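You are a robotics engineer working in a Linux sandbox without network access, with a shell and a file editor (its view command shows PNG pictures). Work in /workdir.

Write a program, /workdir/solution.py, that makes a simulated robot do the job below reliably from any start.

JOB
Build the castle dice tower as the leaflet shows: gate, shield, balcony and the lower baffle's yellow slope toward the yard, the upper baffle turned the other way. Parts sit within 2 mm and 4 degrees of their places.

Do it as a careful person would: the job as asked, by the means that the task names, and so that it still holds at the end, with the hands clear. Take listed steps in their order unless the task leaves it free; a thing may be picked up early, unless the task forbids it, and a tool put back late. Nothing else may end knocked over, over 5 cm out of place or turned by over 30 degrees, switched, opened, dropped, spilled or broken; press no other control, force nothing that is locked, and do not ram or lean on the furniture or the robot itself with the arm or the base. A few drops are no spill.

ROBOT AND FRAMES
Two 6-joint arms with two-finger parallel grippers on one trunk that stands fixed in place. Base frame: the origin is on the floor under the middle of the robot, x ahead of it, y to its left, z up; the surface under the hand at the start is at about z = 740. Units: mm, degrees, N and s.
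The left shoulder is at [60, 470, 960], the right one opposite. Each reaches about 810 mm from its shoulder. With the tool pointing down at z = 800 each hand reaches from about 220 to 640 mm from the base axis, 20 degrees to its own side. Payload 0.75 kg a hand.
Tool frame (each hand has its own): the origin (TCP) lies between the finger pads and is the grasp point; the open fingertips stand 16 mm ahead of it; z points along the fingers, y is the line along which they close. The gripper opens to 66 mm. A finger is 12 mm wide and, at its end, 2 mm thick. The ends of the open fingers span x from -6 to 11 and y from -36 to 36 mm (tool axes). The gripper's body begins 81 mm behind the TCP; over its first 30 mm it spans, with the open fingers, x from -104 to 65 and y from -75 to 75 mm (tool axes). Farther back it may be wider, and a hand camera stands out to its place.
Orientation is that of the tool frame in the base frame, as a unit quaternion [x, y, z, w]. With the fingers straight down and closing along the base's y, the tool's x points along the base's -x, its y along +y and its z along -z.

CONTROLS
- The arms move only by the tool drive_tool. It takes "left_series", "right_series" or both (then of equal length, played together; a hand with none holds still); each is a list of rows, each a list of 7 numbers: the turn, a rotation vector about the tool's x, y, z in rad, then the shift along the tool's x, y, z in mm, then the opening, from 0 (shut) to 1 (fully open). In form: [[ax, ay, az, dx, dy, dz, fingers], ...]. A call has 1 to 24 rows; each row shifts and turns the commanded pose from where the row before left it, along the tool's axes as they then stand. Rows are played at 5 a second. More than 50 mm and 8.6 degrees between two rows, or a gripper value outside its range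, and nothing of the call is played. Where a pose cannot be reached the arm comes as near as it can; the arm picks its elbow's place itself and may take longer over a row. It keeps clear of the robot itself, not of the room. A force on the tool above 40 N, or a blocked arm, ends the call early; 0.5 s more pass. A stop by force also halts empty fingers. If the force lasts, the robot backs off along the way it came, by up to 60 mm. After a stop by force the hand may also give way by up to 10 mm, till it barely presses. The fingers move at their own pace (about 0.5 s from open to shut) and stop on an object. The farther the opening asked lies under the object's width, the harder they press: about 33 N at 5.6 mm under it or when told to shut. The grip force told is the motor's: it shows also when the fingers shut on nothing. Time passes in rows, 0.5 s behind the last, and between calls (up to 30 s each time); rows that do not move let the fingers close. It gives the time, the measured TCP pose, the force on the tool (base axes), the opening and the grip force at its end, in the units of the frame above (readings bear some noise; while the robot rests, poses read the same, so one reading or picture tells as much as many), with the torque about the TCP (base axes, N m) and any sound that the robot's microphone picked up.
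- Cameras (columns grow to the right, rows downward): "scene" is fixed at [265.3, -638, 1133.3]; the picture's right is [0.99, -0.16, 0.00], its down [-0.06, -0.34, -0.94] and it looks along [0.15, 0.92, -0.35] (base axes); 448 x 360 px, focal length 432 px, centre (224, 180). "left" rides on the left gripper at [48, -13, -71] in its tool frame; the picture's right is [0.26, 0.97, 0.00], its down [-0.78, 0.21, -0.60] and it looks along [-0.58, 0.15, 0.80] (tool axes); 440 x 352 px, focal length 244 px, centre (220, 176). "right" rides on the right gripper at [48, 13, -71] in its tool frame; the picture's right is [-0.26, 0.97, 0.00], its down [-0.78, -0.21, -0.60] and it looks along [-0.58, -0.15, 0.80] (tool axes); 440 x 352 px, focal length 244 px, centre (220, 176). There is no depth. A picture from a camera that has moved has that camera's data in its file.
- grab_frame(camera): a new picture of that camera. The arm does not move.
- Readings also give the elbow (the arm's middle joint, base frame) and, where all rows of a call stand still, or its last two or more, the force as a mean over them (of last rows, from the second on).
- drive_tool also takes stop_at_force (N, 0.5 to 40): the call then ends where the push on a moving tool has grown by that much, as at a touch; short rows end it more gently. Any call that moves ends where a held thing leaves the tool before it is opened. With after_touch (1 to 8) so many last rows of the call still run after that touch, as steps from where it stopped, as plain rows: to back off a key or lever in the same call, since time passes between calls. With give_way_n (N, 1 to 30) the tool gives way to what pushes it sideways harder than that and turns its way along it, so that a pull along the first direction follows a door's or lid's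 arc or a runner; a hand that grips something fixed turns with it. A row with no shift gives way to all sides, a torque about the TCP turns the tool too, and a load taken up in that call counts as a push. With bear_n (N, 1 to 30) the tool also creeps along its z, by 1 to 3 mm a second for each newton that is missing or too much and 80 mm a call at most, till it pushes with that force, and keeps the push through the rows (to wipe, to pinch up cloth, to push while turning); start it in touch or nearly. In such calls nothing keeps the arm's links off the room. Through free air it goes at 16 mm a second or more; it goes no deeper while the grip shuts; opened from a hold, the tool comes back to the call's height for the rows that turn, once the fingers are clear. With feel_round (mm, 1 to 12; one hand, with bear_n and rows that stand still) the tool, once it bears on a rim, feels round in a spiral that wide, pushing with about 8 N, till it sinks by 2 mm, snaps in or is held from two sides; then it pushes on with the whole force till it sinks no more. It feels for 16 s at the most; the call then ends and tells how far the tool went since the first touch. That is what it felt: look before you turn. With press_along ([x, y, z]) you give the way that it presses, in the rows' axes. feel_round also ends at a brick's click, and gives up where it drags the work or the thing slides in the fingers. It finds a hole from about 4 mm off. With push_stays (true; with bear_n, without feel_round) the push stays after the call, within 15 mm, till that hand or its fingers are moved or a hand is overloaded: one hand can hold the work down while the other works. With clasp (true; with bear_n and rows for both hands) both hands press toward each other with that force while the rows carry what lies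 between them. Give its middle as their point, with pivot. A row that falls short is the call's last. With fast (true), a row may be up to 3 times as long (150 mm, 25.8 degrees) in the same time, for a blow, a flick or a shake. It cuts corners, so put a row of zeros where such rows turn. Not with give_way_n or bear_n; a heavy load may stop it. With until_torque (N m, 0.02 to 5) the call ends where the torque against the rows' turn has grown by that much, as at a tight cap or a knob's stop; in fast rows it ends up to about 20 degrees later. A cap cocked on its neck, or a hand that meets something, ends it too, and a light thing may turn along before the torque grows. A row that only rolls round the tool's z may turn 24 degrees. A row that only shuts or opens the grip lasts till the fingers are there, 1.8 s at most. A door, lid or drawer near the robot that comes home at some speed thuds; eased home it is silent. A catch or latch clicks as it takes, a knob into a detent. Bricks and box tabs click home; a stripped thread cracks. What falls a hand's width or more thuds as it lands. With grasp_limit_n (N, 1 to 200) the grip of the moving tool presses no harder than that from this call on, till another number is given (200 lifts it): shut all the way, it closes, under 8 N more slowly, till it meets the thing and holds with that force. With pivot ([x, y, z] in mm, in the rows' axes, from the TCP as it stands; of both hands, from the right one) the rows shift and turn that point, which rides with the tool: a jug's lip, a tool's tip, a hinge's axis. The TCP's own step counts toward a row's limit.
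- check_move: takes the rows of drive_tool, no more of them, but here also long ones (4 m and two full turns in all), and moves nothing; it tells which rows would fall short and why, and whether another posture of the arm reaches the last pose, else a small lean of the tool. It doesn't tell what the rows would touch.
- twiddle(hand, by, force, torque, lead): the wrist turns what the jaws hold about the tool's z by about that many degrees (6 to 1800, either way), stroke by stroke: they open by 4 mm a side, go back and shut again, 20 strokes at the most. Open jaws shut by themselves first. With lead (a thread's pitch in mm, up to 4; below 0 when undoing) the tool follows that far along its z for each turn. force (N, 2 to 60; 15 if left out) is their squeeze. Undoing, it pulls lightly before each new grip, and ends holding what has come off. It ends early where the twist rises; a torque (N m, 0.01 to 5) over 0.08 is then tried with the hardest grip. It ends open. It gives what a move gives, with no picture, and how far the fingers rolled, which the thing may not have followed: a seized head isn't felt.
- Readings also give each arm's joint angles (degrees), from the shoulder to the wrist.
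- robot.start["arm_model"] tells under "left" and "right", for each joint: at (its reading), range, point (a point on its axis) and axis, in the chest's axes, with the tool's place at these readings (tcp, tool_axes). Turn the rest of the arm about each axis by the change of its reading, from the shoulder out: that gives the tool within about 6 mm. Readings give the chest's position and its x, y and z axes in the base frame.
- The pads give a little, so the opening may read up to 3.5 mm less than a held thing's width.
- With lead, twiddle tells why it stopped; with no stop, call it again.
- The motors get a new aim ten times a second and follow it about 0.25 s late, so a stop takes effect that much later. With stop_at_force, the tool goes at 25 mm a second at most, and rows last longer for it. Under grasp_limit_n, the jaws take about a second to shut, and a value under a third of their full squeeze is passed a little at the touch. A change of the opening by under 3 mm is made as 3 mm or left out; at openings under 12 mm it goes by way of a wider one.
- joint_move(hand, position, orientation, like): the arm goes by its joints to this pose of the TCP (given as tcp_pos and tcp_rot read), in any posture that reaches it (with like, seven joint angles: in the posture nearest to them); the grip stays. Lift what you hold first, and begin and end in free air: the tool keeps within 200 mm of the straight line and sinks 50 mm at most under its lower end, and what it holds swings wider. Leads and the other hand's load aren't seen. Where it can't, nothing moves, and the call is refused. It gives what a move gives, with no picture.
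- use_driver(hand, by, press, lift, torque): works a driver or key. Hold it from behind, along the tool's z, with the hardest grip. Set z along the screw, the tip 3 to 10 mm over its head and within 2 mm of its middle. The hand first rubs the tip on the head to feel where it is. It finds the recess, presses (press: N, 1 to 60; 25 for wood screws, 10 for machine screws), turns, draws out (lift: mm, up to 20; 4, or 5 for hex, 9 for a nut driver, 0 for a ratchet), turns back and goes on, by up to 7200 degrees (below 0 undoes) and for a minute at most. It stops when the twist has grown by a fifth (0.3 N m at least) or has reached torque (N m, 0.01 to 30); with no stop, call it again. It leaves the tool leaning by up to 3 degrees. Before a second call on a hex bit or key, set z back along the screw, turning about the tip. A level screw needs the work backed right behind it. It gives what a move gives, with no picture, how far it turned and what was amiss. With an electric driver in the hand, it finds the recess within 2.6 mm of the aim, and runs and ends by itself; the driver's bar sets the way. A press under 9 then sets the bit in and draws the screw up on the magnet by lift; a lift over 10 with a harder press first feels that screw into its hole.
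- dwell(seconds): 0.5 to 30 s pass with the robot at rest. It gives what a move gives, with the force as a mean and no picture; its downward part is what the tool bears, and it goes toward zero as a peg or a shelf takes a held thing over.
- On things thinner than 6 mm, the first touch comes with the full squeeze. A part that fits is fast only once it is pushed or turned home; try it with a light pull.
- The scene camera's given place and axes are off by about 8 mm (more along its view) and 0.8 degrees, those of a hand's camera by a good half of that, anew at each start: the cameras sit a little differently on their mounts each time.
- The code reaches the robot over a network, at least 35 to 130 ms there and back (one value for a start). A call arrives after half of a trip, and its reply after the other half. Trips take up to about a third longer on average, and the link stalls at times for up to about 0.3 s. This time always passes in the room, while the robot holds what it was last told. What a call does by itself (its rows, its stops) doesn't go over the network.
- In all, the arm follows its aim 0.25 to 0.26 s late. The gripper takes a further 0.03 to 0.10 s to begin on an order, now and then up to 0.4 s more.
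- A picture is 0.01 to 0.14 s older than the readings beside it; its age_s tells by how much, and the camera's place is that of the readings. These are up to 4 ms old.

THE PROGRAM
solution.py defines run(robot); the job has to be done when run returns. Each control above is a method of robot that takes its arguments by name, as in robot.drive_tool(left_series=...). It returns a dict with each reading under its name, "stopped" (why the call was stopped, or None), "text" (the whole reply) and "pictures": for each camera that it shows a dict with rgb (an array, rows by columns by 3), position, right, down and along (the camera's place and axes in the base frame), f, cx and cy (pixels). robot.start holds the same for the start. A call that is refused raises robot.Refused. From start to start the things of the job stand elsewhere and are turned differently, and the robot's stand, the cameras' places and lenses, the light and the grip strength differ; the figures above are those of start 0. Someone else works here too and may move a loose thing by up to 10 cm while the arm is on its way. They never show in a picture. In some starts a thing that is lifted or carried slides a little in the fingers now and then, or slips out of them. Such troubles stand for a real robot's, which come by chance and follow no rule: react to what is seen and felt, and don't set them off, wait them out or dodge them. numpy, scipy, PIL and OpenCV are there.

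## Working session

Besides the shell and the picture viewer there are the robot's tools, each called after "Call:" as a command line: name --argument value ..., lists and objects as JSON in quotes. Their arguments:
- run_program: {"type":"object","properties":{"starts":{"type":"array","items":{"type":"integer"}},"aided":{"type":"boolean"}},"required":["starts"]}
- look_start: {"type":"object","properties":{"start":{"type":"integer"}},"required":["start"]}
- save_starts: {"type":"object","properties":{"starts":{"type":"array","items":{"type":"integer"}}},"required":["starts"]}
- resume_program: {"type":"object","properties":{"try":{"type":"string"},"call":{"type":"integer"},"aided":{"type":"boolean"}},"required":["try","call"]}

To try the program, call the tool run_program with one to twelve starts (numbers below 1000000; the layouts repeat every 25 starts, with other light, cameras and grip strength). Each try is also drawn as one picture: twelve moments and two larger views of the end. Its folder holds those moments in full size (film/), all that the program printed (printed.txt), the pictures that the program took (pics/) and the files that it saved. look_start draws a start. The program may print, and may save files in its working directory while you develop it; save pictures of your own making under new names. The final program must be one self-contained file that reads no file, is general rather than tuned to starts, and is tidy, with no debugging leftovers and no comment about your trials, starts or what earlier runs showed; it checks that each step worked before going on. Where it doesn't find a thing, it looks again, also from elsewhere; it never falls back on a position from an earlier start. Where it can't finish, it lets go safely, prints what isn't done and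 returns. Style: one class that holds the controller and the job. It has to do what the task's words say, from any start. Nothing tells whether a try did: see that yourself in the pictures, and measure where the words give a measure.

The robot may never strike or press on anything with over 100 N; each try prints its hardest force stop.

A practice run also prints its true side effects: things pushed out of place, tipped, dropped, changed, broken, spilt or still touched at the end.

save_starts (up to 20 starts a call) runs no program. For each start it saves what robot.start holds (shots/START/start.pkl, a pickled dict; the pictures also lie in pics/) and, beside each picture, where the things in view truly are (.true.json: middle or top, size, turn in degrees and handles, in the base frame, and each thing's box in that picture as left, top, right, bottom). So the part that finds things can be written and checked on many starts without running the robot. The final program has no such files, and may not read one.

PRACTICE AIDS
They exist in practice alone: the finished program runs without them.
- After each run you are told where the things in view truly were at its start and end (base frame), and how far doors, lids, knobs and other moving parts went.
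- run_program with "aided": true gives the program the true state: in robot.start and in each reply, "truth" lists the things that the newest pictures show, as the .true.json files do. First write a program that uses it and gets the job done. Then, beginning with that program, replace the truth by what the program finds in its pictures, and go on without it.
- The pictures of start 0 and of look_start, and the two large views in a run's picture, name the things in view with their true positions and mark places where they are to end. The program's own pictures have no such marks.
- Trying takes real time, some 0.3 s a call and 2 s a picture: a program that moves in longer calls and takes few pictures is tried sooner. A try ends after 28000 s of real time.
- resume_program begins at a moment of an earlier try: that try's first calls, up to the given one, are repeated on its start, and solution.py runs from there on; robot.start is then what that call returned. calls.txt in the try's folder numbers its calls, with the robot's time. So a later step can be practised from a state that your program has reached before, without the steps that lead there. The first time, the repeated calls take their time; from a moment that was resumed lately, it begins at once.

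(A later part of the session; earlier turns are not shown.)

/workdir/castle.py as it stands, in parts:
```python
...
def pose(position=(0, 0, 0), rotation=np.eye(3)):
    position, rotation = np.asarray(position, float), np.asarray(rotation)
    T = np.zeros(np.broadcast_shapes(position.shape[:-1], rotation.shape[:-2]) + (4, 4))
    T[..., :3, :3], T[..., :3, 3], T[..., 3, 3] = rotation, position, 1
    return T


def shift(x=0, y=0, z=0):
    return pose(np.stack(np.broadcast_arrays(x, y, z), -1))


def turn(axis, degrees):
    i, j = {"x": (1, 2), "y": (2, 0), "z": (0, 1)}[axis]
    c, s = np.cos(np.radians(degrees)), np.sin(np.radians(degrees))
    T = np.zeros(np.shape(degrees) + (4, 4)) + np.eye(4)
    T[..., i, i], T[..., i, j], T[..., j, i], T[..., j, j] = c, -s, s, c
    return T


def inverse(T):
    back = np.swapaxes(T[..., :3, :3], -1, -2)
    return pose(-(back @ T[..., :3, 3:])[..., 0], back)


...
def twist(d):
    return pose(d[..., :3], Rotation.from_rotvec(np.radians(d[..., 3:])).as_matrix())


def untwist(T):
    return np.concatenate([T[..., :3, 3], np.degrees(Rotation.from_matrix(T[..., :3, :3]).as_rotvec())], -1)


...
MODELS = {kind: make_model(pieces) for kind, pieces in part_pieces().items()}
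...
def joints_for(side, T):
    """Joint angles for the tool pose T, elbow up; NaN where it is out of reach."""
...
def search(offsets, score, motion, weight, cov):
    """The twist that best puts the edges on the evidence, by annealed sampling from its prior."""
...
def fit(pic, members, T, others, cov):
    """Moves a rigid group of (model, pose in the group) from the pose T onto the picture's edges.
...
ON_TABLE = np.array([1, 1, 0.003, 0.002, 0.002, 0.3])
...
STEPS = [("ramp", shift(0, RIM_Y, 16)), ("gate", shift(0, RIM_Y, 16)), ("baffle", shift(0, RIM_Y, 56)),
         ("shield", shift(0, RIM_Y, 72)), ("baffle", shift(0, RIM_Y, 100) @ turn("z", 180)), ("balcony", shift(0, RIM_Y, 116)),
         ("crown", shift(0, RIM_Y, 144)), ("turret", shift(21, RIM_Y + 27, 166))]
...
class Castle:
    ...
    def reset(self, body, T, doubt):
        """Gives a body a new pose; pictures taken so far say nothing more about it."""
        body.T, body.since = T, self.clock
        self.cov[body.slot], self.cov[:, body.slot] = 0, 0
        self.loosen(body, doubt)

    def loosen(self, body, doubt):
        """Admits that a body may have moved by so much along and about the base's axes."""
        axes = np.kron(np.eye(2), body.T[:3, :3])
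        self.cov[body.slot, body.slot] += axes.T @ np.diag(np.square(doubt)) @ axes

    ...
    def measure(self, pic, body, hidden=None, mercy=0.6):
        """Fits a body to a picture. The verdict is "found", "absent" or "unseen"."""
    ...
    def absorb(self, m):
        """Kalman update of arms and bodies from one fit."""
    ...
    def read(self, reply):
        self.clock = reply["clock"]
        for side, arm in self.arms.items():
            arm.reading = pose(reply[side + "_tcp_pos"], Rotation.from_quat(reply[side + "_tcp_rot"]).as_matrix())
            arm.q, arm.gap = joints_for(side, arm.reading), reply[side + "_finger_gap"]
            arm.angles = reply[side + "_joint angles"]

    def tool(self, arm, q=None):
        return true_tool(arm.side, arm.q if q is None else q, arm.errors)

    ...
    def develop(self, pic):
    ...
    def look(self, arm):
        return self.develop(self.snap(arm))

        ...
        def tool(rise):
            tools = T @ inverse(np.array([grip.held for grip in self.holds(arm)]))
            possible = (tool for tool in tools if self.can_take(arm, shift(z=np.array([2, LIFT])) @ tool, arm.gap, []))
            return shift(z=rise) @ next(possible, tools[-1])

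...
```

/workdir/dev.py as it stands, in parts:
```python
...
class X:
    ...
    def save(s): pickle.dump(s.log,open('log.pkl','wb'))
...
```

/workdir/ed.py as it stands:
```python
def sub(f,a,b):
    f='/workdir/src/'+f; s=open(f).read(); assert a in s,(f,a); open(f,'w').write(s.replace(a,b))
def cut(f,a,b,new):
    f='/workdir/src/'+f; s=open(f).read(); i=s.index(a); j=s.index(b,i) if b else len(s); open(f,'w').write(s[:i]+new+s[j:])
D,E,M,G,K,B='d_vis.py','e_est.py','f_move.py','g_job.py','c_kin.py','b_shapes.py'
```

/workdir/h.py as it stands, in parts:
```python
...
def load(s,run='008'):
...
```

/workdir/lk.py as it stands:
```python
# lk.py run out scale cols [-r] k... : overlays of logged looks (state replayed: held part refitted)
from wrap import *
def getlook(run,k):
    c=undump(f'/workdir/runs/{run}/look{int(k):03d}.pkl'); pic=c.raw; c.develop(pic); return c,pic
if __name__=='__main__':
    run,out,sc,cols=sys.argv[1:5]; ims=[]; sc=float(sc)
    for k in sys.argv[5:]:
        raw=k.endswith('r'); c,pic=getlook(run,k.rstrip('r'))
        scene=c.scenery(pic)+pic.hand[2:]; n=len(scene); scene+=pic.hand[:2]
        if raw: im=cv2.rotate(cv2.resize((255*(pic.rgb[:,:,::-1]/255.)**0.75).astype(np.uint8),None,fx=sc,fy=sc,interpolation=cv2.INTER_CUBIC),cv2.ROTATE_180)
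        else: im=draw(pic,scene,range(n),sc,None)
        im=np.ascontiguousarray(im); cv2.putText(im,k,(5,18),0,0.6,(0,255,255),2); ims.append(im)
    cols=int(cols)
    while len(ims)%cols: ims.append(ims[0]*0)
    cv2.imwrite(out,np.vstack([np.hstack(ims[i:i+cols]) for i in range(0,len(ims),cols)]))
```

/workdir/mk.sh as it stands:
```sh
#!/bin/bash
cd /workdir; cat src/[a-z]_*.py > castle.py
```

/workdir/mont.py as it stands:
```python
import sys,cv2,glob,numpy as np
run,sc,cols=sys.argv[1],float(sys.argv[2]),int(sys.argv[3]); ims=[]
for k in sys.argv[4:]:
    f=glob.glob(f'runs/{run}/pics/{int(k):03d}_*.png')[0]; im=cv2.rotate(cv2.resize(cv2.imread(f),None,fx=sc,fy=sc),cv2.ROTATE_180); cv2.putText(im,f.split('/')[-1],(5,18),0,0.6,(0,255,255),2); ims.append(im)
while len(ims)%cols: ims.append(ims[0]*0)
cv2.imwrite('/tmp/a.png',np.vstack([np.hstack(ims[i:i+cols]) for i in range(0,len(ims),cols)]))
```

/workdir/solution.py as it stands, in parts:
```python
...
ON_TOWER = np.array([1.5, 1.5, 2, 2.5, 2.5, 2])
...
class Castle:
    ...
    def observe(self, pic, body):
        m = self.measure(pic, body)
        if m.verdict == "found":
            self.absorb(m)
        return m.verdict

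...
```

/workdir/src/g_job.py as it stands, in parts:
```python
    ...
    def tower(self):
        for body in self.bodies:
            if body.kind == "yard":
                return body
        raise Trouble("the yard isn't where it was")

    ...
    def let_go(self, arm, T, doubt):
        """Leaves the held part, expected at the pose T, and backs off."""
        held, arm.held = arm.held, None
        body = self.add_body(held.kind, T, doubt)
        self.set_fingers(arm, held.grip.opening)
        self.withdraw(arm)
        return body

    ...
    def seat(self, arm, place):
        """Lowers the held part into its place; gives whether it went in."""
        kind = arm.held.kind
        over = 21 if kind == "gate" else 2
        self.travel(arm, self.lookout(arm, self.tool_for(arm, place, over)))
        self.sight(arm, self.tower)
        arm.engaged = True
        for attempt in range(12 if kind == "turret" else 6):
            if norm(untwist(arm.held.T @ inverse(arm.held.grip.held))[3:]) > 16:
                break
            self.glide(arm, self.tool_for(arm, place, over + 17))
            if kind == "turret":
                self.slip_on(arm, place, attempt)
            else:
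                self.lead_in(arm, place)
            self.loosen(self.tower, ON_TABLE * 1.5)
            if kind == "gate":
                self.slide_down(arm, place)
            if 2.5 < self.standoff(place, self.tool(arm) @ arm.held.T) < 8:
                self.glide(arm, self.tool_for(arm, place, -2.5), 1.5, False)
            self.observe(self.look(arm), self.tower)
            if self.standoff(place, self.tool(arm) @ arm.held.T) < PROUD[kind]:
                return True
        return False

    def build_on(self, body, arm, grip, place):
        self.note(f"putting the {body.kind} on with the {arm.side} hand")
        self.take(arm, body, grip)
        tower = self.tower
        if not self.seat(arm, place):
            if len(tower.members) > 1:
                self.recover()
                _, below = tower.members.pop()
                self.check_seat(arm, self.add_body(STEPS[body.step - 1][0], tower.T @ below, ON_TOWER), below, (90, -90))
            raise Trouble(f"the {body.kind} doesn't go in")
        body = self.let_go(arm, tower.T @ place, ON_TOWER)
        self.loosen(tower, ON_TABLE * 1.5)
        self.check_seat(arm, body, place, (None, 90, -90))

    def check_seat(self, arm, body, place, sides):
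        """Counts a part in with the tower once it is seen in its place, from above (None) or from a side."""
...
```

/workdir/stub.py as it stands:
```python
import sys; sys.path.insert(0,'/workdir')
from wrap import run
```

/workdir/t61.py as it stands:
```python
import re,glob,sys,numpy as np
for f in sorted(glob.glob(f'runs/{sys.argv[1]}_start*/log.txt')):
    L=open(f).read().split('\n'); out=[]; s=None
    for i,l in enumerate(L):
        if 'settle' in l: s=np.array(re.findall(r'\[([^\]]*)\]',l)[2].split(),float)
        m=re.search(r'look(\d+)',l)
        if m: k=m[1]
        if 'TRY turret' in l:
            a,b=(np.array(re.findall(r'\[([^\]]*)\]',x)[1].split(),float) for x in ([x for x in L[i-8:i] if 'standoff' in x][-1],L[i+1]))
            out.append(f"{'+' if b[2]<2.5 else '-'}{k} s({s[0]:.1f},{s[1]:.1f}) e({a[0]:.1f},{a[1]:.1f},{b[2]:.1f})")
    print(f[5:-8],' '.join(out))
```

View /tmp/a.png

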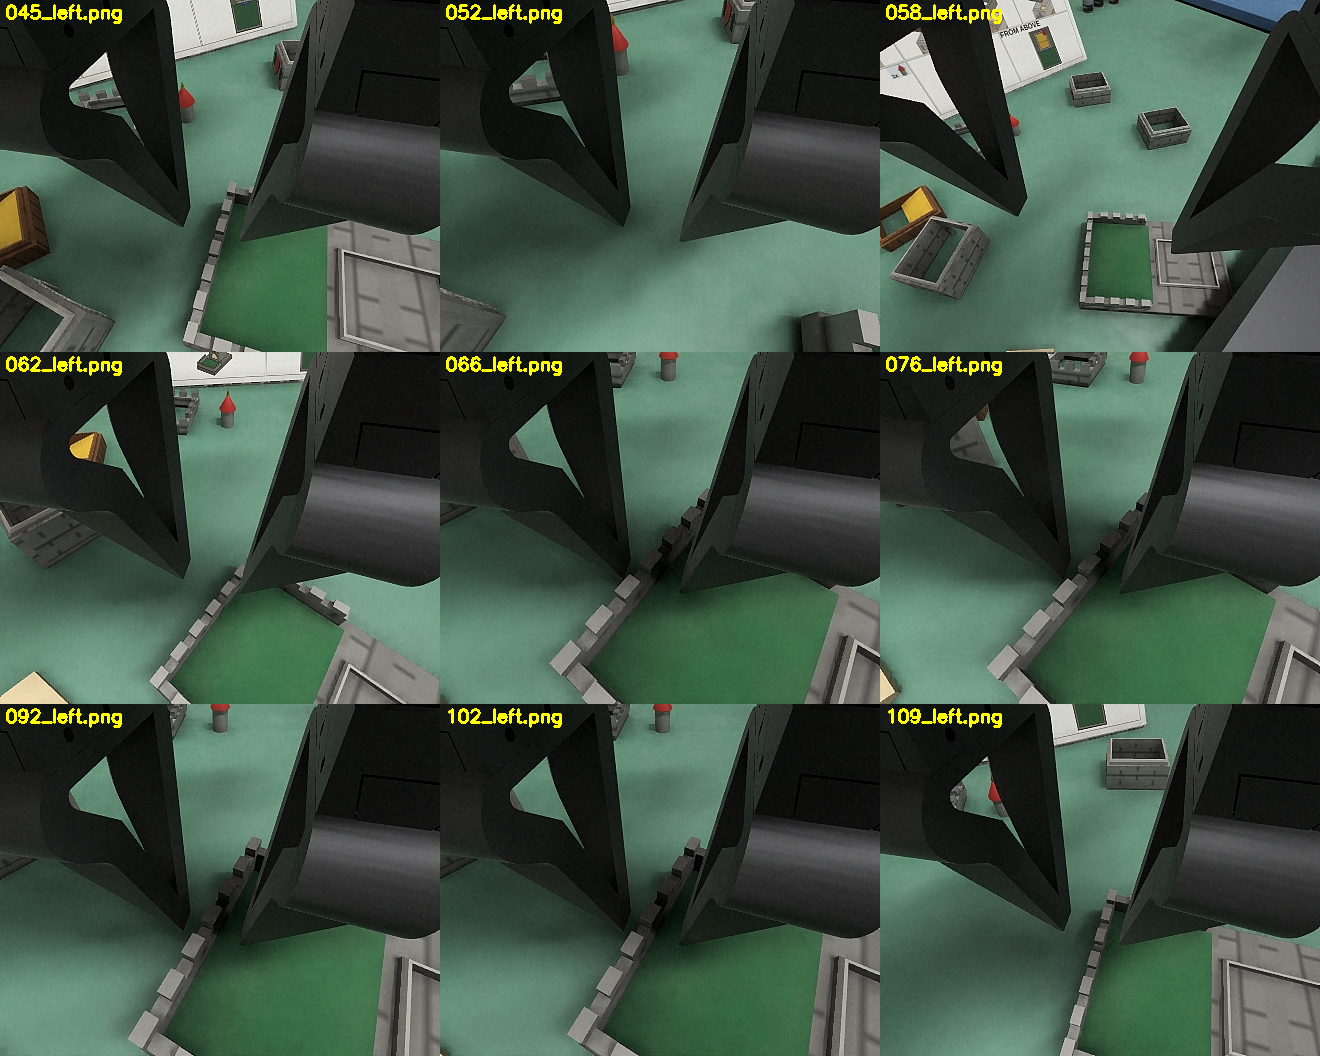

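```bash
cd /workdir && grep -n grab runs/040_start182/calls.txt | awk '{n++; print n, $0}' | tail -24 | tr '\n' ';'; ls runs/040_start182/pics | grep png | tail -24 | tr '\n' ' '; cat runs/040_start182/pics/$(ls runs/040_start182/pics | grep json | tail -1)
```

```text
76 287:287 518.5 s grab_frame;77 290:290 522.6 s grab_frame;78 293:293 526.1 s grab_frame;79 296:296 533.9 s grab_frame;80 299:299 537.9 s grab_frame;81 306:306 548.8 s grab_frame;82 309:309 554.0 s grab_frame;83 313:313 560.6 s grab_frame;84 316:316 564.5 s grab_frame;85 319:319 568.0 s grab_frame;86 323:323 577.1 s grab_frame;87 326:326 581.9 s grab_frame;88 330:330 588.9 s grab_frame;89 333:333 592.6 s grab_frame;90 337:337 602.2 s grab_frame;91 342:342 610.5 s grab_frame;92 345:345 617.4 s grab_frame;93 348:348 626.9 s grab_frame;94 353:353 633.5 s grab_frame;95 356:356 637.0 s grab_frame;96 359:359 645.2 s grab_frame;97 362:362 649.8 s grab_frame;98 370:370 661.3 s grab_frame;99 373:373 666.2 s grab_frame;329_left.png 332_left.png 336_left.png 339_left.png 342_left.png 349_left.png 353_left.png 357_left.png 360_left.png 363_left.png 367_left.png 370_left.png 375_left.png 378_left.png 382_left.png 387_left.png 391_right.png 394_left.png 399_left.png 402_left.png 405_left.png 408_left.png 417_left.png 420_left.png {"position": [369.9, -39.1, 1068.2], "right": [-0.8962, -0.4263, 0.1225], "down": [-0.3444, 0.8429, 0.4135], "along": [-0.2795, 0.3284, -0.9022], "f": 244.2, "cx": 220.0, "cy": 176.0, "age_s": 0.032}
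```

```bash
cd /workdir && python mont.py 040_start182 1 3 367 370 375 378 391 417
```

```text
(no output)
```

View /tmp/a.png

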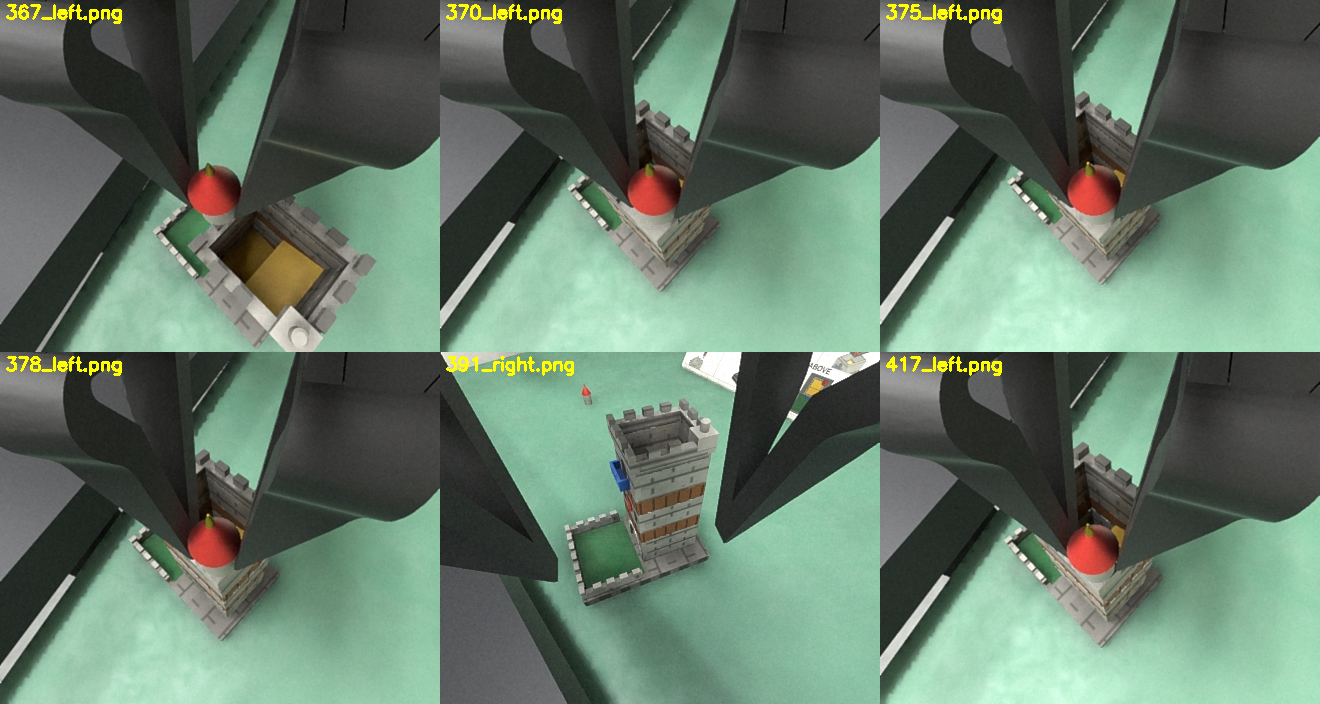

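```bash
cd /workdir && cp stub.py solution.py && echo '{"actions":70,"troubles":10,"resume":"","repeat":5,"kinds":["turret"]}' > cfg.json
```

```text
(no output)
```

Call:
run_program --starts '[182]' --aided true

```text
start 182: the program ran to its end; ended at 700 s after 426 calls; force stops 0; side effects: none; picture: runs/041_start182/film.png
truly, at the start (base frame, mm): castle courtyard middle [567.0, 51.0, 754.0], turned -75.0 degrees; beige ramp middle [347.0, -110.0, 755.0], turned -6.0 degrees; gate storey middle [519.0, 236.0, 762.0], turned 45.0 degrees; baffle floor middle [615.0, -88.0, 750.0], turned -103.0 degrees; shield storey middle [556.0, -260.0, 756.0], turned -82.0 degrees; baffle floor middle [571.0, 390.0, 750.0], turned 31.0 degrees; balcony storey middle [515.0, -147.0, 756.0], turned -109.0 degrees; battlements middle [421.0, 139.0, 755.0], turned 157.0 degrees; red roofed turret middle [434.0, 41.0, 758.0], turned -32.0 degrees
truly, at the end (base frame, mm): castle courtyard middle [320.0, -5.0, 754.0], turned -90.0 degrees; gate storey middle [352.0, -4.0, 778.0], turned -90.0 degrees; baffle floor middle [352.0, -4.0, 806.0], turned -90.0 degrees; shield storey middle [352.0, -4.0, 828.0], turned -90.0 degrees; baffle floor middle [352.0, -4.0, 850.0], turned 90.0 degrees; balcony storey middle [347.0, -3.0, 872.0], turned -90.0 degrees; battlements middle [351.0, -3.0, 899.0], turned -90.0 degrees; red roofed turret middle [377.0, -25.0, 924.0], turned 89.0 degrees
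calls 426 real 1181 members [9]
```

```bash
cd /workdir && python t61.py 041; sed -n '/putting the turret/,$p' runs/041_start182/log.txt | grep -v "standoff\|settle" | cut -c1-130 | head -70
```

```text
041_start182 +74 s(0.4,-0.4) e(0.3,-0.2,-0.5) -77 s(0.5,-0.4) e(1.9,-0.3,7.3) +79 s(0.7,-0.7) e(1.3,0.1,-0.8) +82 s(0.1,0.3) e(0.8,0.3,-0.8) -85 s(-1.8,0.6) e(-1.4,0.9,7.7) +87 s(0.1,-0.2) e(1.6,0.3,-0.6) +90 s(0.3,0.0) e(0.7,0.1,0.2) +93 s(-0.3,-0.2) e(0.2,-0.1,-0.3)
[308 540s 850r] putting the turret on with the left hand
  [312 546s] look69
  [312 546s]      turret found 0.54 0.93 366 [ 0.35 -0.22  0.04  0.15  0.02  0.28]
  [317 553s] look70
  [317 553s]      turret found 0.52 0.95 490 [ 0.47 -0.04  0.19  0.05 -0.19  0.06]
  [320 557s] look71 held 0.48 [-0.68 -0.24 -1.25 -3.78  0.81  0.81]
  [323 563s] look72 held 0.46 [-0.01 -0.04 -0.08 -0.11 -0.16  0.03]
  [323 563s]      yard found 0.44 0.85 2185 [ 1.12  1.49 -1.58  0.52 -0.31  0.26]
  [326 566s] look73 held 0.44 [ 0.06 -0.04 -0.11 -0.16  0.16  0.01]
  [326 566s]      yard found 0.39 0.83 2368 [-0.84  0.32 -0.79  0.09  0.13 -0.1 ]
  [337 582s] look74 held 0.44 [ 0.11  0.06 -0.19 -0.1   0.32  0.02]
  [337 582s]      yard found 0.4 0.82 2328 [ 1.16  0.71 -0.87  0.18 -0.53  0.15]
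  [337 582s] TRY turret
  [340 586s] look75 held 0.47 [-0.04  0.08  0.07 -0.42 -0.29  0.12]
  [340 586s]      yard found 0.45 0.85 2032 [ 0.27 -1.36 -0.73 -0.04 -0.13 -0.19]
  [343 589s] look76 held 0.48 [-0.02 -0.02  0.04  0.01  0.2   0.  ]
  [343 589s]      yard found 0.43 0.85 2271 [ 0.61 -0.54 -0.68 -0.03 -0.26 -0.12]
  [353 603s] look77 held 0.44 [ 0.03  0.01 -0.03 -0.    0.05  0.02]
  [353 603s]      yard found 0.42 0.85 2351 [ 0.35 -0.84 -0.58 -0.13 -0.17 -0.16]
  [353 603s] TRY turret
  [356 606s] look78 held 0.42 [-0.01 -0.01  0.02  0.   -0.16  0.01]
  [356 606s]      yard found 0.43 0.85 2175 [ 1.56 -0.07 -0.52 -0.19 -0.61  0.17]
  [368 623s] look79 held 0.46 [ 0.02 -0.02 -0.02  0.14  0.   -0.03]
  [368 623s]      yard found 0.42 0.83 2363 [ 1.67 -0.18 -0.51  0.1  -0.88  0.01]
  [368 623s] TRY turret
  [371 627s] look80 held 0.45 [-0.09  0.07  0.05 -0.07 -0.33  0.04]
  [371 627s]      yard found 0.44 0.85 2087 [ 2.27  0.37 -0.51  0.24 -0.8   0.12]
  [374 630s] look81 held 0.45 [ 0.06 -0.02 -0.09  0.06  0.3  -0.01]
  [374 630s]      yard found 0.45 0.84 2080 [ 2.51  0.31 -0.62  0.12 -0.93  0.03]
  [377 634s] look82 held 0.42 [ 0.03 -0.05  0.03  0.09 -0.03 -0.02]
  [377 634s]      yard found 0.43 0.82 2355 [ 2.09 -0.13 -0.23  0.   -0.82 -0.01]
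  [377 634s] TRY turret
  [380 639s] look83 held 0.46 [-0.08  0.05 -0.08 -0.11 -0.35  0.05]
  [380 639s]      yard found 0.45 0.83 2032 [ 0.99 -0.05 -0.6   0.25 -0.65  0.01]
  [383 642s] look84 held 0.46 [ 0.1  -0.02 -0.03  0.01  0.26  0.  ]
  [383 642s]      yard found 0.43 0.84 2290 [ 1.61 -0.15 -0.35  0.11 -0.67  0.08]
  [395 658s] look85 held 0.45 [-0.   -0.    0.05  0.15  0.01 -0.03]
  [395 658s]      yard found 0.42 0.84 2152 [ 2.28  0.31 -0.51  0.14 -0.75 -0.07]
  [395 658s] TRY turret
  [398 662s] look86 held 0.46 [ 0.03  0.02 -0.05 -0.15  0.05  0.05]
  [398 662s]      yard found 0.43 0.84 2326 [ 1.98 -0.11 -0.49 -0.01 -0.68 -0.02]
  [403 669s] look87 held 0.44 [-0.02 -0.01  0.05 -0.01 -0.11  0.01]
  [403 669s]      yard found 0.43 0.84 2342 [ 1.71  0.26 -0.66  0.33 -0.83  0.02]
  [403 669s] TRY turret
  [406 673s] look88 held 0.44 [-0.13  0.03  0.03 -0.01 -0.63  0.04]
  [406 673s]      yard found 0.45 0.84 1892 [ 1.74  0.21 -0.33  0.11 -0.64 -0.22]
  [409 676s] look89 held 0.42 [ 0.09 -0.04 -0.08  0.13  0.24 -0.03]
  [409 676s]      yard found 0.44 0.84 2171 [ 1.88  0.22 -0.33  0.03 -0.67 -0.1 ]
  [413 682s] look90 held 0.43 [ 0.09 -0.06 -0.01  0.19  0.12 -0.05]
  [413 682s]      yard found 0.43 0.84 2339 [ 1.75  0.69 -0.51  0.29 -0.73 -0.08]
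  [413 682s] TRY turret
  [416 686s] look91 held 0.44 [-0.02  0.11 -0.15 -0.29  0.09  0.08]
  [416 686s]      yard found 0.46 0.85 1986 [ 1.64  0.21 -0.35  0.18 -0.63 -0.02]
  [419 689s] look92 held 0.45 [ 0.03 -0.04  0.08 -0.01  0.14  0.01]
  [419 689s]      yard found 0.45 0.83 2163 [ 1.5   0.35 -0.4   0.2  -0.64  0.13]
  [423 695s] look93 held 0.41 [ 0.   -0.   -0.02  0.09  0.06 -0.01]
  [423 695s]      yard found 0.42 0.82 2331 [ 2.19  0.27 -0.3   0.02 -0.61  0.22]
  [423 695s] TRY turret
  [426 700s] look94
  [426 700s]      yard found 0.45 0.84 1892 [ 0.39 -0.5  -0.22 -0.21 -0.33 -0.37]
  [426 700s]      turret found 0.5 0.95 348 [ 0.54  0.57 -0.42  0.24 -0.74  0.05]
[426 700s 1181r] end
```

```bash
cd /workdir && cat > t74.py <<'E'
from lk import *
import glob,re
from multiprocessing import Pool
def strain(m):
    s=np.linalg.solve(np.eye(6)+m.info@m.doubt,m.pull); return np.sqrt(s@m.doubt@s)
def job(d):
    out=[]
    L=open(d+'/log.txt').read().split('\n'); ks=[re.search(r'look(\d+)',l)[1] for l,n in zip(L,L[1:]) if re.search(r'look\d',l) and 'yard found' in n]
    for k in ks[::3]:
        c,pic=getlook(d[5:],k)
        try: t=c.tower
        except Exception: continue
        m=c.measure(pic,t)
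        if getattr(m,'fit',None): out.append((int(d.split('start')[1]),int(k),len(t.members),bool(pic.arm.held),m.fit.quality,strain(m),m.fit.quality-(strain(m)/5-0.5)))
    return out
if __name__=='__main__':
    R=np.array(sum(Pool(2).map(job,['runs/041_start182']+sorted(glob.glob('runs/039_start*'))),[])); np.save('/tmp/r74.npy',R)
    for n in range(1,9):
        x=R[R[:,2]==n]; print(n,len(x),np.percentile(x[:,5],[50,90,99,100]).round(2))
    np.set_printoptions(suppress=True,precision=2); print(R[np.argsort(R[:,6])[:12]])
E
time python t74.py
```

```text
1 62 [0.72 1.48 2.59 2.8 ]
2 53 [0.79 1.39 1.94 2.24]
3 42 [0.61 0.98 1.32 1.33]
4 45 [0.87 1.5  1.96 2.01]
5 43 [0.93 1.63 2.2  2.26]
6 47 [0.99 1.57 2.67 2.76]
7 47 [0.82 1.26 1.77 1.86]
8 53 [0.9  1.53 3.5  4.  ]
[[161.   121.     8.     1.     0.5    4.     0.2 ]
 [158.   115.     6.     1.     0.32   2.76   0.26]
 [158.   170.     8.     1.     0.38   3.04   0.27]
 [153.    94.     6.     1.     0.4    2.56   0.39]
 [158.   109.     6.     1.     0.28   1.85   0.41]
 [158.   146.     7.     1.     0.32   1.86   0.45]
 [158.    97.     6.     1.     0.31   1.71   0.46]
 [158.    25.     1.     1.     0.53   2.8    0.47]
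 [154.   116.     8.     1.     0.42   2.18   0.49]
 [158.    94.     6.     1.     0.29   1.53   0.49]
 [182.    75.     8.     1.     0.45   2.1    0.53]
 [158.   134.     7.     1.     0.29   1.31   0.53]]
real	2m49.791s
user	5m17.291s
sys	0m2.484s
```

```bash
cd /workdir && cat > t75.py <<'E'
from t74 import *
np.set_printoptions(suppress=True,precision=2)
c,pic=getlook('041_start182',72); arm=pic.arm
def cam(s): return pose(s['position'],Rotation.from_matrix(np.array([s['right'],s['down'],s['along']]).T).as_matrix())
given=inverse(arm.reading)@cam(pic.shot)
t=c.tower; c.reset(t,shift(301,6,740)@turn('z',-109),ON_TABLE*3)
t.members=[t.members[0]]+[(MODELS[k],p) for k,p in STEPS[:7]]
for k in (367,370,375,378):
    s=json.load(open(f'runs/040_start182/pics/{k}_left.json')); s['rgb']=cv2.imread(f'runs/040_start182/pics/{k}_left.png')[...,::-1]
    arm.q=joints_for('left',cam(s)@inverse(given))
    p=c.develop(Bag(arm=arm,q=arm.q,gap=arm.gap,shot=s,clock=0))
    if k==375: c.loosen(t,ON_TABLE*1.5)
    m=c.measure(p,t); print(k,m.verdict,m.fit.quality,m.match.score/m.match.visible,strain(m),untwist(inverse(STEPS[7][1])@twist(m.offset)@STEPS[7][1]),'held',arm.held.quality,untwist(inverse(t.T@STEPS[7][1])@c.tool(arm)@arm.held.T)[:3])
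    if m.verdict=='found': c.absorb(m)
E
python t75.py; grep -B8 -A8 "look121" runs/039_start161/log.txt | cut -c1-150
```

```text
367 found 0.4794785626879479 0.9019377461775552 2.5264591578761526 [-7.11  2.08 -1.09 -0.96  0.27  0.9 ] held 0.41922597456398225 [-18.91 -57.43  20.22]
370 found 0.4687961454789036 0.9077025861720368 0.8608920357637295 [ 0.13 -0.28 -0.78 -0.77  0.21 -0.19] held 0.46077741047445364 [-2.2  -0.11  9.72]
375 found 0.46826059330232517 0.8891111641875968 1.8584834263495131 [ 2.07  1.32 -1.26 -1.29  1.   -0.17] held 0.48174431824754127 [1.12 1.16 6.23]
378 absent 0.4925613026896115 0.9041936209206406 5.471875902531252 [-2.51 -2.83  0.45 -0.02 -0.17  0.03] held 0.4655120648456268 [-1.46  0.37 12.77]
  [529 872s] look119 held 0.42 [-0.   -0.01  0.15 -0.06  0.67  0.01]
  [529 872s]      yard found 0.53 0.93 2476 [-1.33 -1.26 -0.12 -0.43  0.5  -0.02]
  [530 874s]   settle 1 [ 0.48 -0.03  2.    0.9   0.56  0.02] > [-0.3  -0.24  0.89  0.9   0.56  0.01] 1.04
  [531 876s] standoff [-0.77  1.61  0.04  2.17  1.45 -0.03]
  [532 876s] look120 held 0.48 [-0.08  0.02  0.2   0.05  0.18 -0.  ]
  [532 876s]      yard found 0.56 0.94 2312 [-1.68 -1.68  0.35 -1.12  0.69  0.03]
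  [532 876s] TRY turret
  [532 876s] standoff [ 0.34  0.71 -0.13  2.32  1.6  -0.06]
  [535 881s] look121 held 0.49 [-0.05  0.03 -0.15  0.03 -0.73 -0.  ]
  [535 881s]      yard found 0.5 0.9 2983 [-1.77 -2.9  -0.45 -0.12  0.54 -0.08]
  [538 885s] look122 held 0.42 [ 0.06  0.03  0.14  0.13  0.79 -0.02]
  [538 885s]      yard found 0.55 0.93 2349 [-1.56 -1.25 -0.02  0.03  0.5  -0.09]
  [545 895s]   settle 7 [ 0.02  1.34  5.25  0.82  0.46 -0.03] > [ 0.37  0.11 -0.51  1.09  0.98  0.05] 1.11
  [546 898s] standoff [ 0.15  1.17 -0.1   2.25  1.66  0.02]
  [547 898s] look123 held 0.47 [-0.12 -0.09  0.19 -0.13 -0.21  0.01]
  [547 898s]      yard found 0.55 0.93 2456 [-1.31 -0.78 -0.1  -0.39  0.56  0.05]
  [547 898s] TRY turret
```

```bash
cd /workdir && cat > e4.py <<'E'
from ed import *
sub(G,'''            self.observe(self.look(arm), self.tower)
''','''            self.observe(self.look(arm), self.tower)
            self.loosen(self.tower, ON_TABLE * 2)  # it may spring back when the load is off
''')
sub(G,'''        body = self.let_go(arm, tower.T @ place, ON_TOWER)
        self.loosen(tower, ON_TABLE * 1.5)
        self.check_seat(arm, body, place, (None, 90, -90))
''','''        self.check_seat(arm, self.let_go(arm, tower.T @ place, ON_TOWER), place, (None, 90, -90))
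''')
E
python e4.py && ./mk.sh && echo '{"actions":70,"troubles":14,"resume":"","repeat":0,"drop":{"ramp":0.15,"gate":0.15,"baffle":0.15,"shield":0.2,"balcony":0.2,"crown":0.2,"turret":0.3}}' > cfg.json && cat solution.py && sed -n '/def next_action/,/^    # ---/p' src/g_job.py | head -8; ls runs | sed 's/_.*//' | uniq -c | tr '\n' ' '; grep -l "slipped out" runs/*/log.txt runs/*/printed.txt | while read f; do grep -q DROP $f || grep -H "slipped out" $f; done | sed 's/runs.//; s/.log.txt//; s/TROUBLE//' | cut -c1-90
```

```text
import sys; sys.path.insert(0,'/workdir')
from wrap import run
    def next_action(self):
        """What to do next: make room, move the courtyard or put the next part on."""
        tower = self.tower
        self.site, slide = tower.T, None
        if len(tower.members) == 1 and not self.suits(tower.T):
            slide = self.plan_slide()
            self.site = slide.poses[-1] if slide else shift(310, -RIM_Y, TABLE_Z)
        parts = self.queue()
      1 002       1 003       1 004       1 005       1 006       1 007      12 008       1 009       1 010       1 011       1 012       2 013       1 014       1 015       1 016       6 017       2 018       2 019       6 020       1 021       1 022       1 023       1 024       6 025       2 026       6 027       6 028       6 029       8 033       6 034       8 035       1 036       5 037      10 038      12 039      12 040       1 041 019_start3:[48 103s 140r]  the yard slipped out of the left hand
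020_start7:[49 97s 161r]  the yard slipped out of the left hand
020_start8:[46 85s 131r]  the yard slipped out of the left hand
033_start134:[57 110s 142r]  the yard slipped out of the left hand
033_start52:[59 109s 138r]  the yard slipped out of the left hand
033_start58:[82 152s 174r]  the yard slipped out of the left hand
033_start58:[161 289s 312r]  the ramp slipped out of the left hand
033_start58:[184 328s 341r]  the ramp slipped out of the left hand
034_start77:[60 108s 153r]  the yard slipped out of the left hand
035_start79:[246 451s 709r]  the crown slipped out of the right hand
035_start79:[263 476s 743r]  the crown slipped out of the right hand
035_start85:[183 333s 500r]  the baffle slipped out of the left hand
035_start85:[249 443s 681r]  the baffle slipped out of the left hand
037_start103:[118 210s 267r]  the gate slipped out of the left hand
038_start101:[102 203s 310r]  the ramp slipped out of the left hand
038_start133:[78 160s 277r]  the yard slipped out of the left hand
039_start152:[61 117s 208r]  the yard slipped out of the left hand
039_start158:[605 1088s 1974r]  the crown slipped out of the right hand
039_start159:[57 111s 206r]  the yard slipped out of the left hand
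040_start175/printed.txt: 439.3 s  the balcony slipped out of the right hand
040_start183/printed.txt: 151.7 s  the yard slipped out of the left hand
```

Call:
run_program --starts '[200,201,202,203,204,205,206,207,208,209]' --aided true

```text
start 200: the program ran to its end; ended at 722 s after 387 calls; force stops 0; side effects: none; picture: runs/042_start200/film.png
truly, at the start (base frame, mm): castle courtyard middle [342.0, 100.0, 754.0], turned 135.0 degrees; beige ramp middle [249.0, 256.0, 755.0], turned 52.0 degrees; gate storey middle [396.0, 261.0, 762.0], turned 37.0 degrees; baffle floor middle [483.0, 280.0, 750.0], turned 2.0 degrees; shield storey middle [535.0, -51.0, 756.0], turned 153.0 degrees; baffle floor middle [574.0, 348.0, 750.0], turned 16.0 degrees; balcony storey middle [377.0, -77.0, 756.0], turned -26.0 degrees; battlements middle [560.0, 172.0, 755.0], turned 74.0 degrees; red roofed turret middle [537.0, 104.0, 758.0], turned -86.0 degrees; leaflet middle [737.0, 79.0, 873.0], turned -91.0 degrees
truly, at the end (base frame, mm): castle courtyard middle [312.0, 26.0, 754.0], turned 130.0 degrees; gate storey middle [288.0, 6.0, 778.0], turned 130.0 degrees; baffle floor middle [288.0, 6.0, 806.0], turned 130.0 degrees; shield storey middle [288.0, 6.0, 828.0], turned 130.0 degrees; baffle floor middle [288.0, 6.0, 850.0], turned -50.0 degrees; balcony storey middle [291.0, 9.0, 872.0], turned 130.0 degrees; battlements middle [287.0, 5.0, 899.0], turned 131.0 degrees; red roofed turret middle [253.0, 4.0, 924.0], turned 123.0 degrees
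calls 387 real 1130 members [9]

start 201: the program ran to its end; ended at 599 s after 334 calls; force stops 0; side effects: none; picture: runs/042_start201/film.png
truly, at the start (base frame, mm): castle courtyard middle [556.0, 75.0, 754.0], turned 100.0 degrees; beige ramp middle [378.0, 162.0, 755.0], turned 161.0 degrees; gate storey middle [379.0, 315.0, 762.0], turned 161.0 degrees; baffle floor middle [403.0, -18.0, 750.0], turned -65.0 degrees; shield storey middle [294.0, 45.0, 756.0], turned 171.0 degrees; baffle floor middle [481.0, 272.0, 750.0], turned -175.0 degrees; balcony storey middle [474.0, -225.0, 756.0], turned 147.0 degrees; battlements middle [599.0, 240.0, 755.0], turned -39.0 degrees; red roofed turret middle [493.0, -29.0, 758.0], turned -90.0 degrees
truly, at the end (base frame, mm): castle courtyard middle [338.0, 11.0, 754.0], turned 101.0 degrees; beige ramp middle [306.0, 5.0, 771.0], turned 101.0 degrees; gate storey middle [307.0, 5.0, 778.0], turned 100.0 degrees; baffle floor middle [307.0, 4.0, 850.0], turned -79.0 degrees; shield storey middle [307.0, 5.0, 828.0], turned 101.0 degrees; baffle floor middle [307.0, 5.0, 806.0], turned 101.0 degrees; balcony storey middle [311.0, 5.0, 872.0], turned 101.0 degrees; battlements middle [307.0, 4.0, 899.0], turned 101.0 degrees; red roofed turret middle [277.0, 20.0, 924.0], turned -87.0 degrees
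calls 334 real 928 members [9]

start 202: the program ran to its end; ended at 799 s after 428 calls; force stops 0; side effects: none; picture: runs/042_start202/film.png
truly, at the start (base frame, mm): castle courtyard middle [480.0, 55.0, 754.0], turned 70.0 degrees; beige ramp middle [600.0, 255.0, 755.0], turned -43.0 degrees; gate storey middle [462.0, 241.0, 762.0], turned 37.0 degrees; baffle floor middle [631.0, 91.0, 750.0], turned 166.0 degrees; shield storey middle [299.0, -49.0, 756.0], turned 16.0 degrees; baffle floor middle [747.0, 347.0, 750.0], turned 10.0 degrees; balcony storey middle [473.0, -104.0, 756.0], turned 169.0 degrees; battlements middle [616.0, -72.0, 755.0], turned -151.0 degrees; red roofed turret middle [660.0, -210.0, 758.0], turned -23.0 degrees
truly, at the end (base frame, mm): castle courtyard middle [333.0, -4.0, 754.0], turned 81.0 degrees; gate storey middle [301.0, 0.0, 778.0], turned 81.0 degrees; baffle floor middle [301.0, 0.0, 806.0], turned 81.0 degrees; shield storey middle [302.0, 0.0, 828.0], turned 81.0 degrees; baffle floor middle [302.0, 0.0, 850.0], turned -98.0 degrees; balcony storey middle [306.0, -1.0, 872.0], turned 82.0 degrees; battlements middle [302.0, -1.0, 899.0], turned 82.0 degrees; red roofed turret middle [278.0, 24.0, 924.0], turned -12.0 degrees
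calls 428 real 1194 members [9]

start 203: the program ran to its end; ended at 909 s after 481 calls; force stops 0; side effects: none; picture: runs/042_start203/film.png
truly, at the start (base frame, mm): castle courtyard middle [402.0, 89.0, 754.0], turned -60.0 degrees; beige ramp middle [571.0, 122.0, 755.0], turned -114.0 degrees; gate storey middle [468.0, 265.0, 762.0], turned -49.0 degrees; baffle floor middle [610.0, -13.0, 750.0], turned -88.0 degrees; shield storey middle [503.0, -38.0, 756.0], turned 106.0 degrees; baffle floor middle [506.0, 362.0, 750.0], turned -65.0 degrees; balcony storey middle [378.0, -154.0, 756.0], turned 113.0 degrees; battlements middle [631.0, -209.0, 755.0], turned 180.0 degrees; red roofed turret middle [487.0, -189.0, 758.0], turned -50.0 degrees
truly, at the end (base frame, mm): castle courtyard middle [287.0, -28.0, 754.0], turned -9.0 degrees; beige ramp middle [293.0, 3.0, 771.0], turned -9.0 degrees; gate storey middle [293.0, 4.0, 778.0], turned -9.0 degrees; baffle floor middle [293.0, 4.0, 806.0], turned -9.0 degrees; shield storey middle [293.0, 4.0, 828.0], turned -10.0 degrees; baffle floor middle [293.0, 3.0, 850.0], turned 170.0 degrees; balcony storey middle [293.0, -1.0, 872.0], turned -10.0 degrees; battlements middle [293.0, 3.0, 899.0], turned -10.0 degrees; red roofed turret middle [319.0, 25.0, 924.0], turned -8.0 degrees
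calls 481 real 1436 members [9]

start 204: the program ran to its end; ended at 528 s after 283 calls; force stops 0; side effects: none; picture: runs/042_start204/film.png
truly, at the start (base frame, mm): castle courtyard middle [356.0, 58.0, 754.0], turned 174.0 degrees; beige ramp middle [589.0, 313.0, 755.0], turned -98.0 degrees; gate storey middle [478.0, 212.0, 762.0], turned 88.0 degrees; baffle floor middle [449.0, -74.0, 750.0], turned 88.0 degrees; shield storey middle [407.0, -207.0, 756.0], turned 111.0 degrees; baffle floor middle [644.0, 237.0, 750.0], turned 88.0 degrees; balcony storey middle [598.0, -228.0, 756.0], turned 82.0 degrees; battlements middle [561.0, -56.0, 755.0], turned 163.0 degrees; red roofed turret middle [446.0, 30.0, 758.0], turned 38.0 degrees
truly, at the end (base frame, mm): castle courtyard middle [293.0, 32.0, 754.0], turned 171.0 degrees; gate storey middle [288.0, 1.0, 778.0], turned 171.0 degrees; baffle floor middle [288.0, 1.0, 806.0], turned 171.0 degrees; shield storey middle [288.0, 1.0, 828.0], turned 171.0 degrees; baffle floor middle [289.0, 1.0, 850.0], turned -9.0 degrees; balcony storey middle [290.0, 6.0, 872.0], turned 171.0 degrees; battlements middle [289.0, 2.0, 899.0], turned 171.0 degrees; red roofed turret middle [264.0, -21.0, 924.0], turned 31.0 degrees
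calls 283 real 865 members [9]

start 205: the program ran to its end; ended at 473 s after 260 calls; force stops 0; side effects: none; picture: runs/042_start205/film.png
truly, at the start (base frame, mm): castle courtyard middle [561.0, 202.0, 754.0], turned -72.0 degrees; beige ramp middle [329.0, 141.0, 755.0], turned 69.0 degrees; gate storey middle [287.0, 242.0, 762.0], turned -134.0 degrees; baffle floor middle [487.0, 389.0, 750.0], turned 138.0 degrees; shield storey middle [422.0, -75.0, 756.0], turned -178.0 degrees; baffle floor middle [607.0, 410.0, 750.0], turned 126.0 degrees; balcony storey middle [506.0, -147.0, 756.0], turned 57.0 degrees; battlements middle [440.0, 24.0, 755.0], turned 7.0 degrees; red roofed turret middle [322.0, -101.0, 758.0], turned 145.0 degrees
truly, at the end (base frame, mm): castle courtyard middle [305.0, -12.0, 754.0], turned -60.0 degrees; beige ramp middle [332.0, 4.0, 771.0], turned -60.0 degrees; gate storey middle [366.0, 84.0, 773.0], turned -83.0 degrees; baffle floor middle [487.0, 389.0, 750.0], turned 138.0 degrees; shield storey middle [422.0, -75.0, 756.0], turned -178.0 degrees; baffle floor middle [607.0, 410.0, 750.0], turned 126.0 degrees; balcony storey middle [506.0, -147.0, 756.0], turned 57.0 degrees; battlements middle [410.0, 279.0, 755.0], turned -15.0 degrees; red roofed turret middle [322.0, -101.0, 758.0], turned 145.0 degrees; leaflet middle [808.0, 37.0, 873.0], turned -102.0 degrees
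calls 260 real 620 members [2]

start 206: the program ran to its end; ended at 905 s after 492 calls; force stops 0; side effects: none; picture: runs/042_start206/film.png
truly, at the start (base frame, mm): castle courtyard middle [494.0, -113.0, 754.0], turned 175.0 degrees; beige ramp middle [504.0, -258.0, 755.0], turned -62.0 degrees; gate storey middle [564.0, 226.0, 762.0], turned 51.0 degrees; baffle floor middle [339.0, 9.0, 750.0], turned 48.0 degrees; shield storey middle [306.0, -138.0, 756.0], turned -154.0 degrees; baffle floor middle [523.0, 77.0, 750.0], turned -37.0 degrees; balcony storey middle [439.0, -371.0, 756.0], turned 11.0 degrees; battlements middle [553.0, -354.0, 755.0], turned 11.0 degrees; red roofed turret middle [593.0, -72.0, 758.0], turned -77.0 degrees; leaflet middle [775.0, -209.0, 873.0], turned -106.0 degrees
truly, at the end (base frame, mm): castle courtyard middle [322.0, 27.0, 754.0], turned 180.0 degrees; beige ramp middle [322.0, -4.0, 771.0], turned -180.0 degrees; gate storey middle [322.0, -5.0, 778.0], turned -180.0 degrees; baffle floor middle [322.0, -5.0, 806.0], turned -180.0 degrees; shield storey middle [322.0, -5.0, 828.0], turned -180.0 degrees; baffle floor middle [322.0, -5.0, 850.0], turned 1.0 degrees; balcony storey middle [322.0, -1.0, 872.0], turned -179.0 degrees; battlements middle [322.0, -5.0, 899.0], turned -179.0 degrees; red roofed turret middle [301.0, -33.0, 924.0], turned -56.0 degrees
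calls 492 real 1299 members [9]

start 207: the program ran to its end; ended at 581 s after 330 calls; force stops 0; side effects: none; picture: runs/042_start207/film.png
truly, at the start (base frame, mm): castle courtyard middle [567.0, 51.0, 754.0], turned -75.0 degrees; beige ramp middle [347.0, -110.0, 755.0], turned -6.0 degrees; gate storey middle [519.0, 236.0, 762.0], turned 45.0 degrees; baffle floor middle [615.0, -87.0, 750.0], turned -103.0 degrees; shield storey middle [557.0, -260.0, 756.0], turned -82.0 degrees; baffle floor middle [571.0, 390.0, 750.0], turned 31.0 degrees; balcony storey middle [516.0, -146.0, 756.0], turned -109.0 degrees; battlements middle [421.0, 140.0, 755.0], turned 157.0 degrees; red roofed turret middle [434.0, 41.0, 758.0], turned -32.0 degrees
truly, at the end (base frame, mm): castle courtyard middle [298.0, 5.0, 754.0], turned -110.0 degrees; gate storey middle [329.0, -5.0, 778.0], turned -110.0 degrees; baffle floor middle [329.0, -5.0, 806.0], turned -110.0 degrees; shield storey middle [329.0, -6.0, 828.0], turned -110.0 degrees; baffle floor middle [330.0, -6.0, 850.0], turned 71.0 degrees; balcony storey middle [326.0, -4.0, 872.0], turned -109.0 degrees; battlements middle [330.0, -5.0, 899.0], turned -109.0 degrees; red roofed turret middle [348.0, -34.0, 924.0], turned 77.0 degrees
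calls 330 real 1009 members [9]

start 208: the program ran to its end; ended at 798 s after 432 calls; force stops 0; side effects: none; picture: runs/042_start208/film.png
truly, at the start (base frame, mm): castle courtyard middle [590.0, 18.0, 754.0], turned 70.0 degrees; beige ramp middle [449.0, 301.0, 755.0], turned -66.0 degrees; gate storey middle [615.0, 319.0, 762.0], turned -84.0 degrees; baffle floor middle [634.0, 235.0, 750.0], turned 105.0 degrees; shield storey middle [429.0, -74.0, 756.0], turned -20.0 degrees; baffle floor middle [403.0, 53.0, 750.0], turned 51.0 degrees; balcony storey middle [431.0, -220.0, 756.0], turned -121.0 degrees; battlements middle [578.0, -203.0, 755.0], turned 180.0 degrees; red roofed turret middle [644.0, -151.0, 758.0], turned -65.0 degrees
truly, at the end (base frame, mm): castle courtyard middle [353.0, -17.0, 754.0], turned 81.0 degrees; gate storey middle [321.0, -12.0, 778.0], turned 81.0 degrees; baffle floor middle [321.0, -12.0, 850.0], turned -99.0 degrees; shield storey middle [322.0, -12.0, 828.0], turned 81.0 degrees; baffle floor middle [322.0, -12.0, 806.0], turned 81.0 degrees; balcony storey middle [326.0, -13.0, 872.0], turned 81.0 degrees; battlements middle [321.0, -13.0, 899.0], turned 81.0 degrees; red roofed turret middle [298.0, 12.0, 924.0], turned 3.0 degrees
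calls 432 real 1190 members [9]

start 209: the program ran to its end; ended at 658 s after 381 calls; force stops 0; side effects: none; picture: runs/042_start209/film.png
truly, at the start (base frame, mm): castle courtyard middle [569.0, 176.0, 754.0], turned 94.0 degrees; beige ramp middle [567.0, 435.0, 755.0], turned -144.0 degrees; gate storey middle [425.0, 228.0, 762.0], turned 177.0 degrees; baffle floor middle [585.0, 304.0, 750.0], turned 173.0 degrees; shield storey middle [444.0, -17.0, 756.0], turned -72.0 degrees; baffle floor middle [725.0, 309.0, 750.0], turned -61.0 degrees; balcony storey middle [594.0, -187.0, 756.0], turned -130.0 degrees; battlements middle [554.0, 18.0, 755.0], turned 158.0 degrees; red roofed turret middle [433.0, -95.0, 758.0], turned -179.0 degrees
truly, at the end (base frame, mm): castle courtyard middle [325.0, 29.0, 754.0], turned 121.0 degrees; gate storey middle [298.0, 13.0, 778.0], turned 121.0 degrees; baffle floor middle [298.0, 12.0, 806.0], turned 121.0 degrees; shield storey middle [298.0, 13.0, 828.0], turned 122.0 degrees; baffle floor middle [298.0, 13.0, 850.0], turned -58.0 degrees; balcony storey middle [302.0, 15.0, 872.0], turned 123.0 degrees; battlements middle [298.0, 12.0, 899.0], turned 123.0 degrees; red roofed turret middle [264.0, 16.0, 924.0], turned -163.0 degrees
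calls 381 real 1017 members [9]
```

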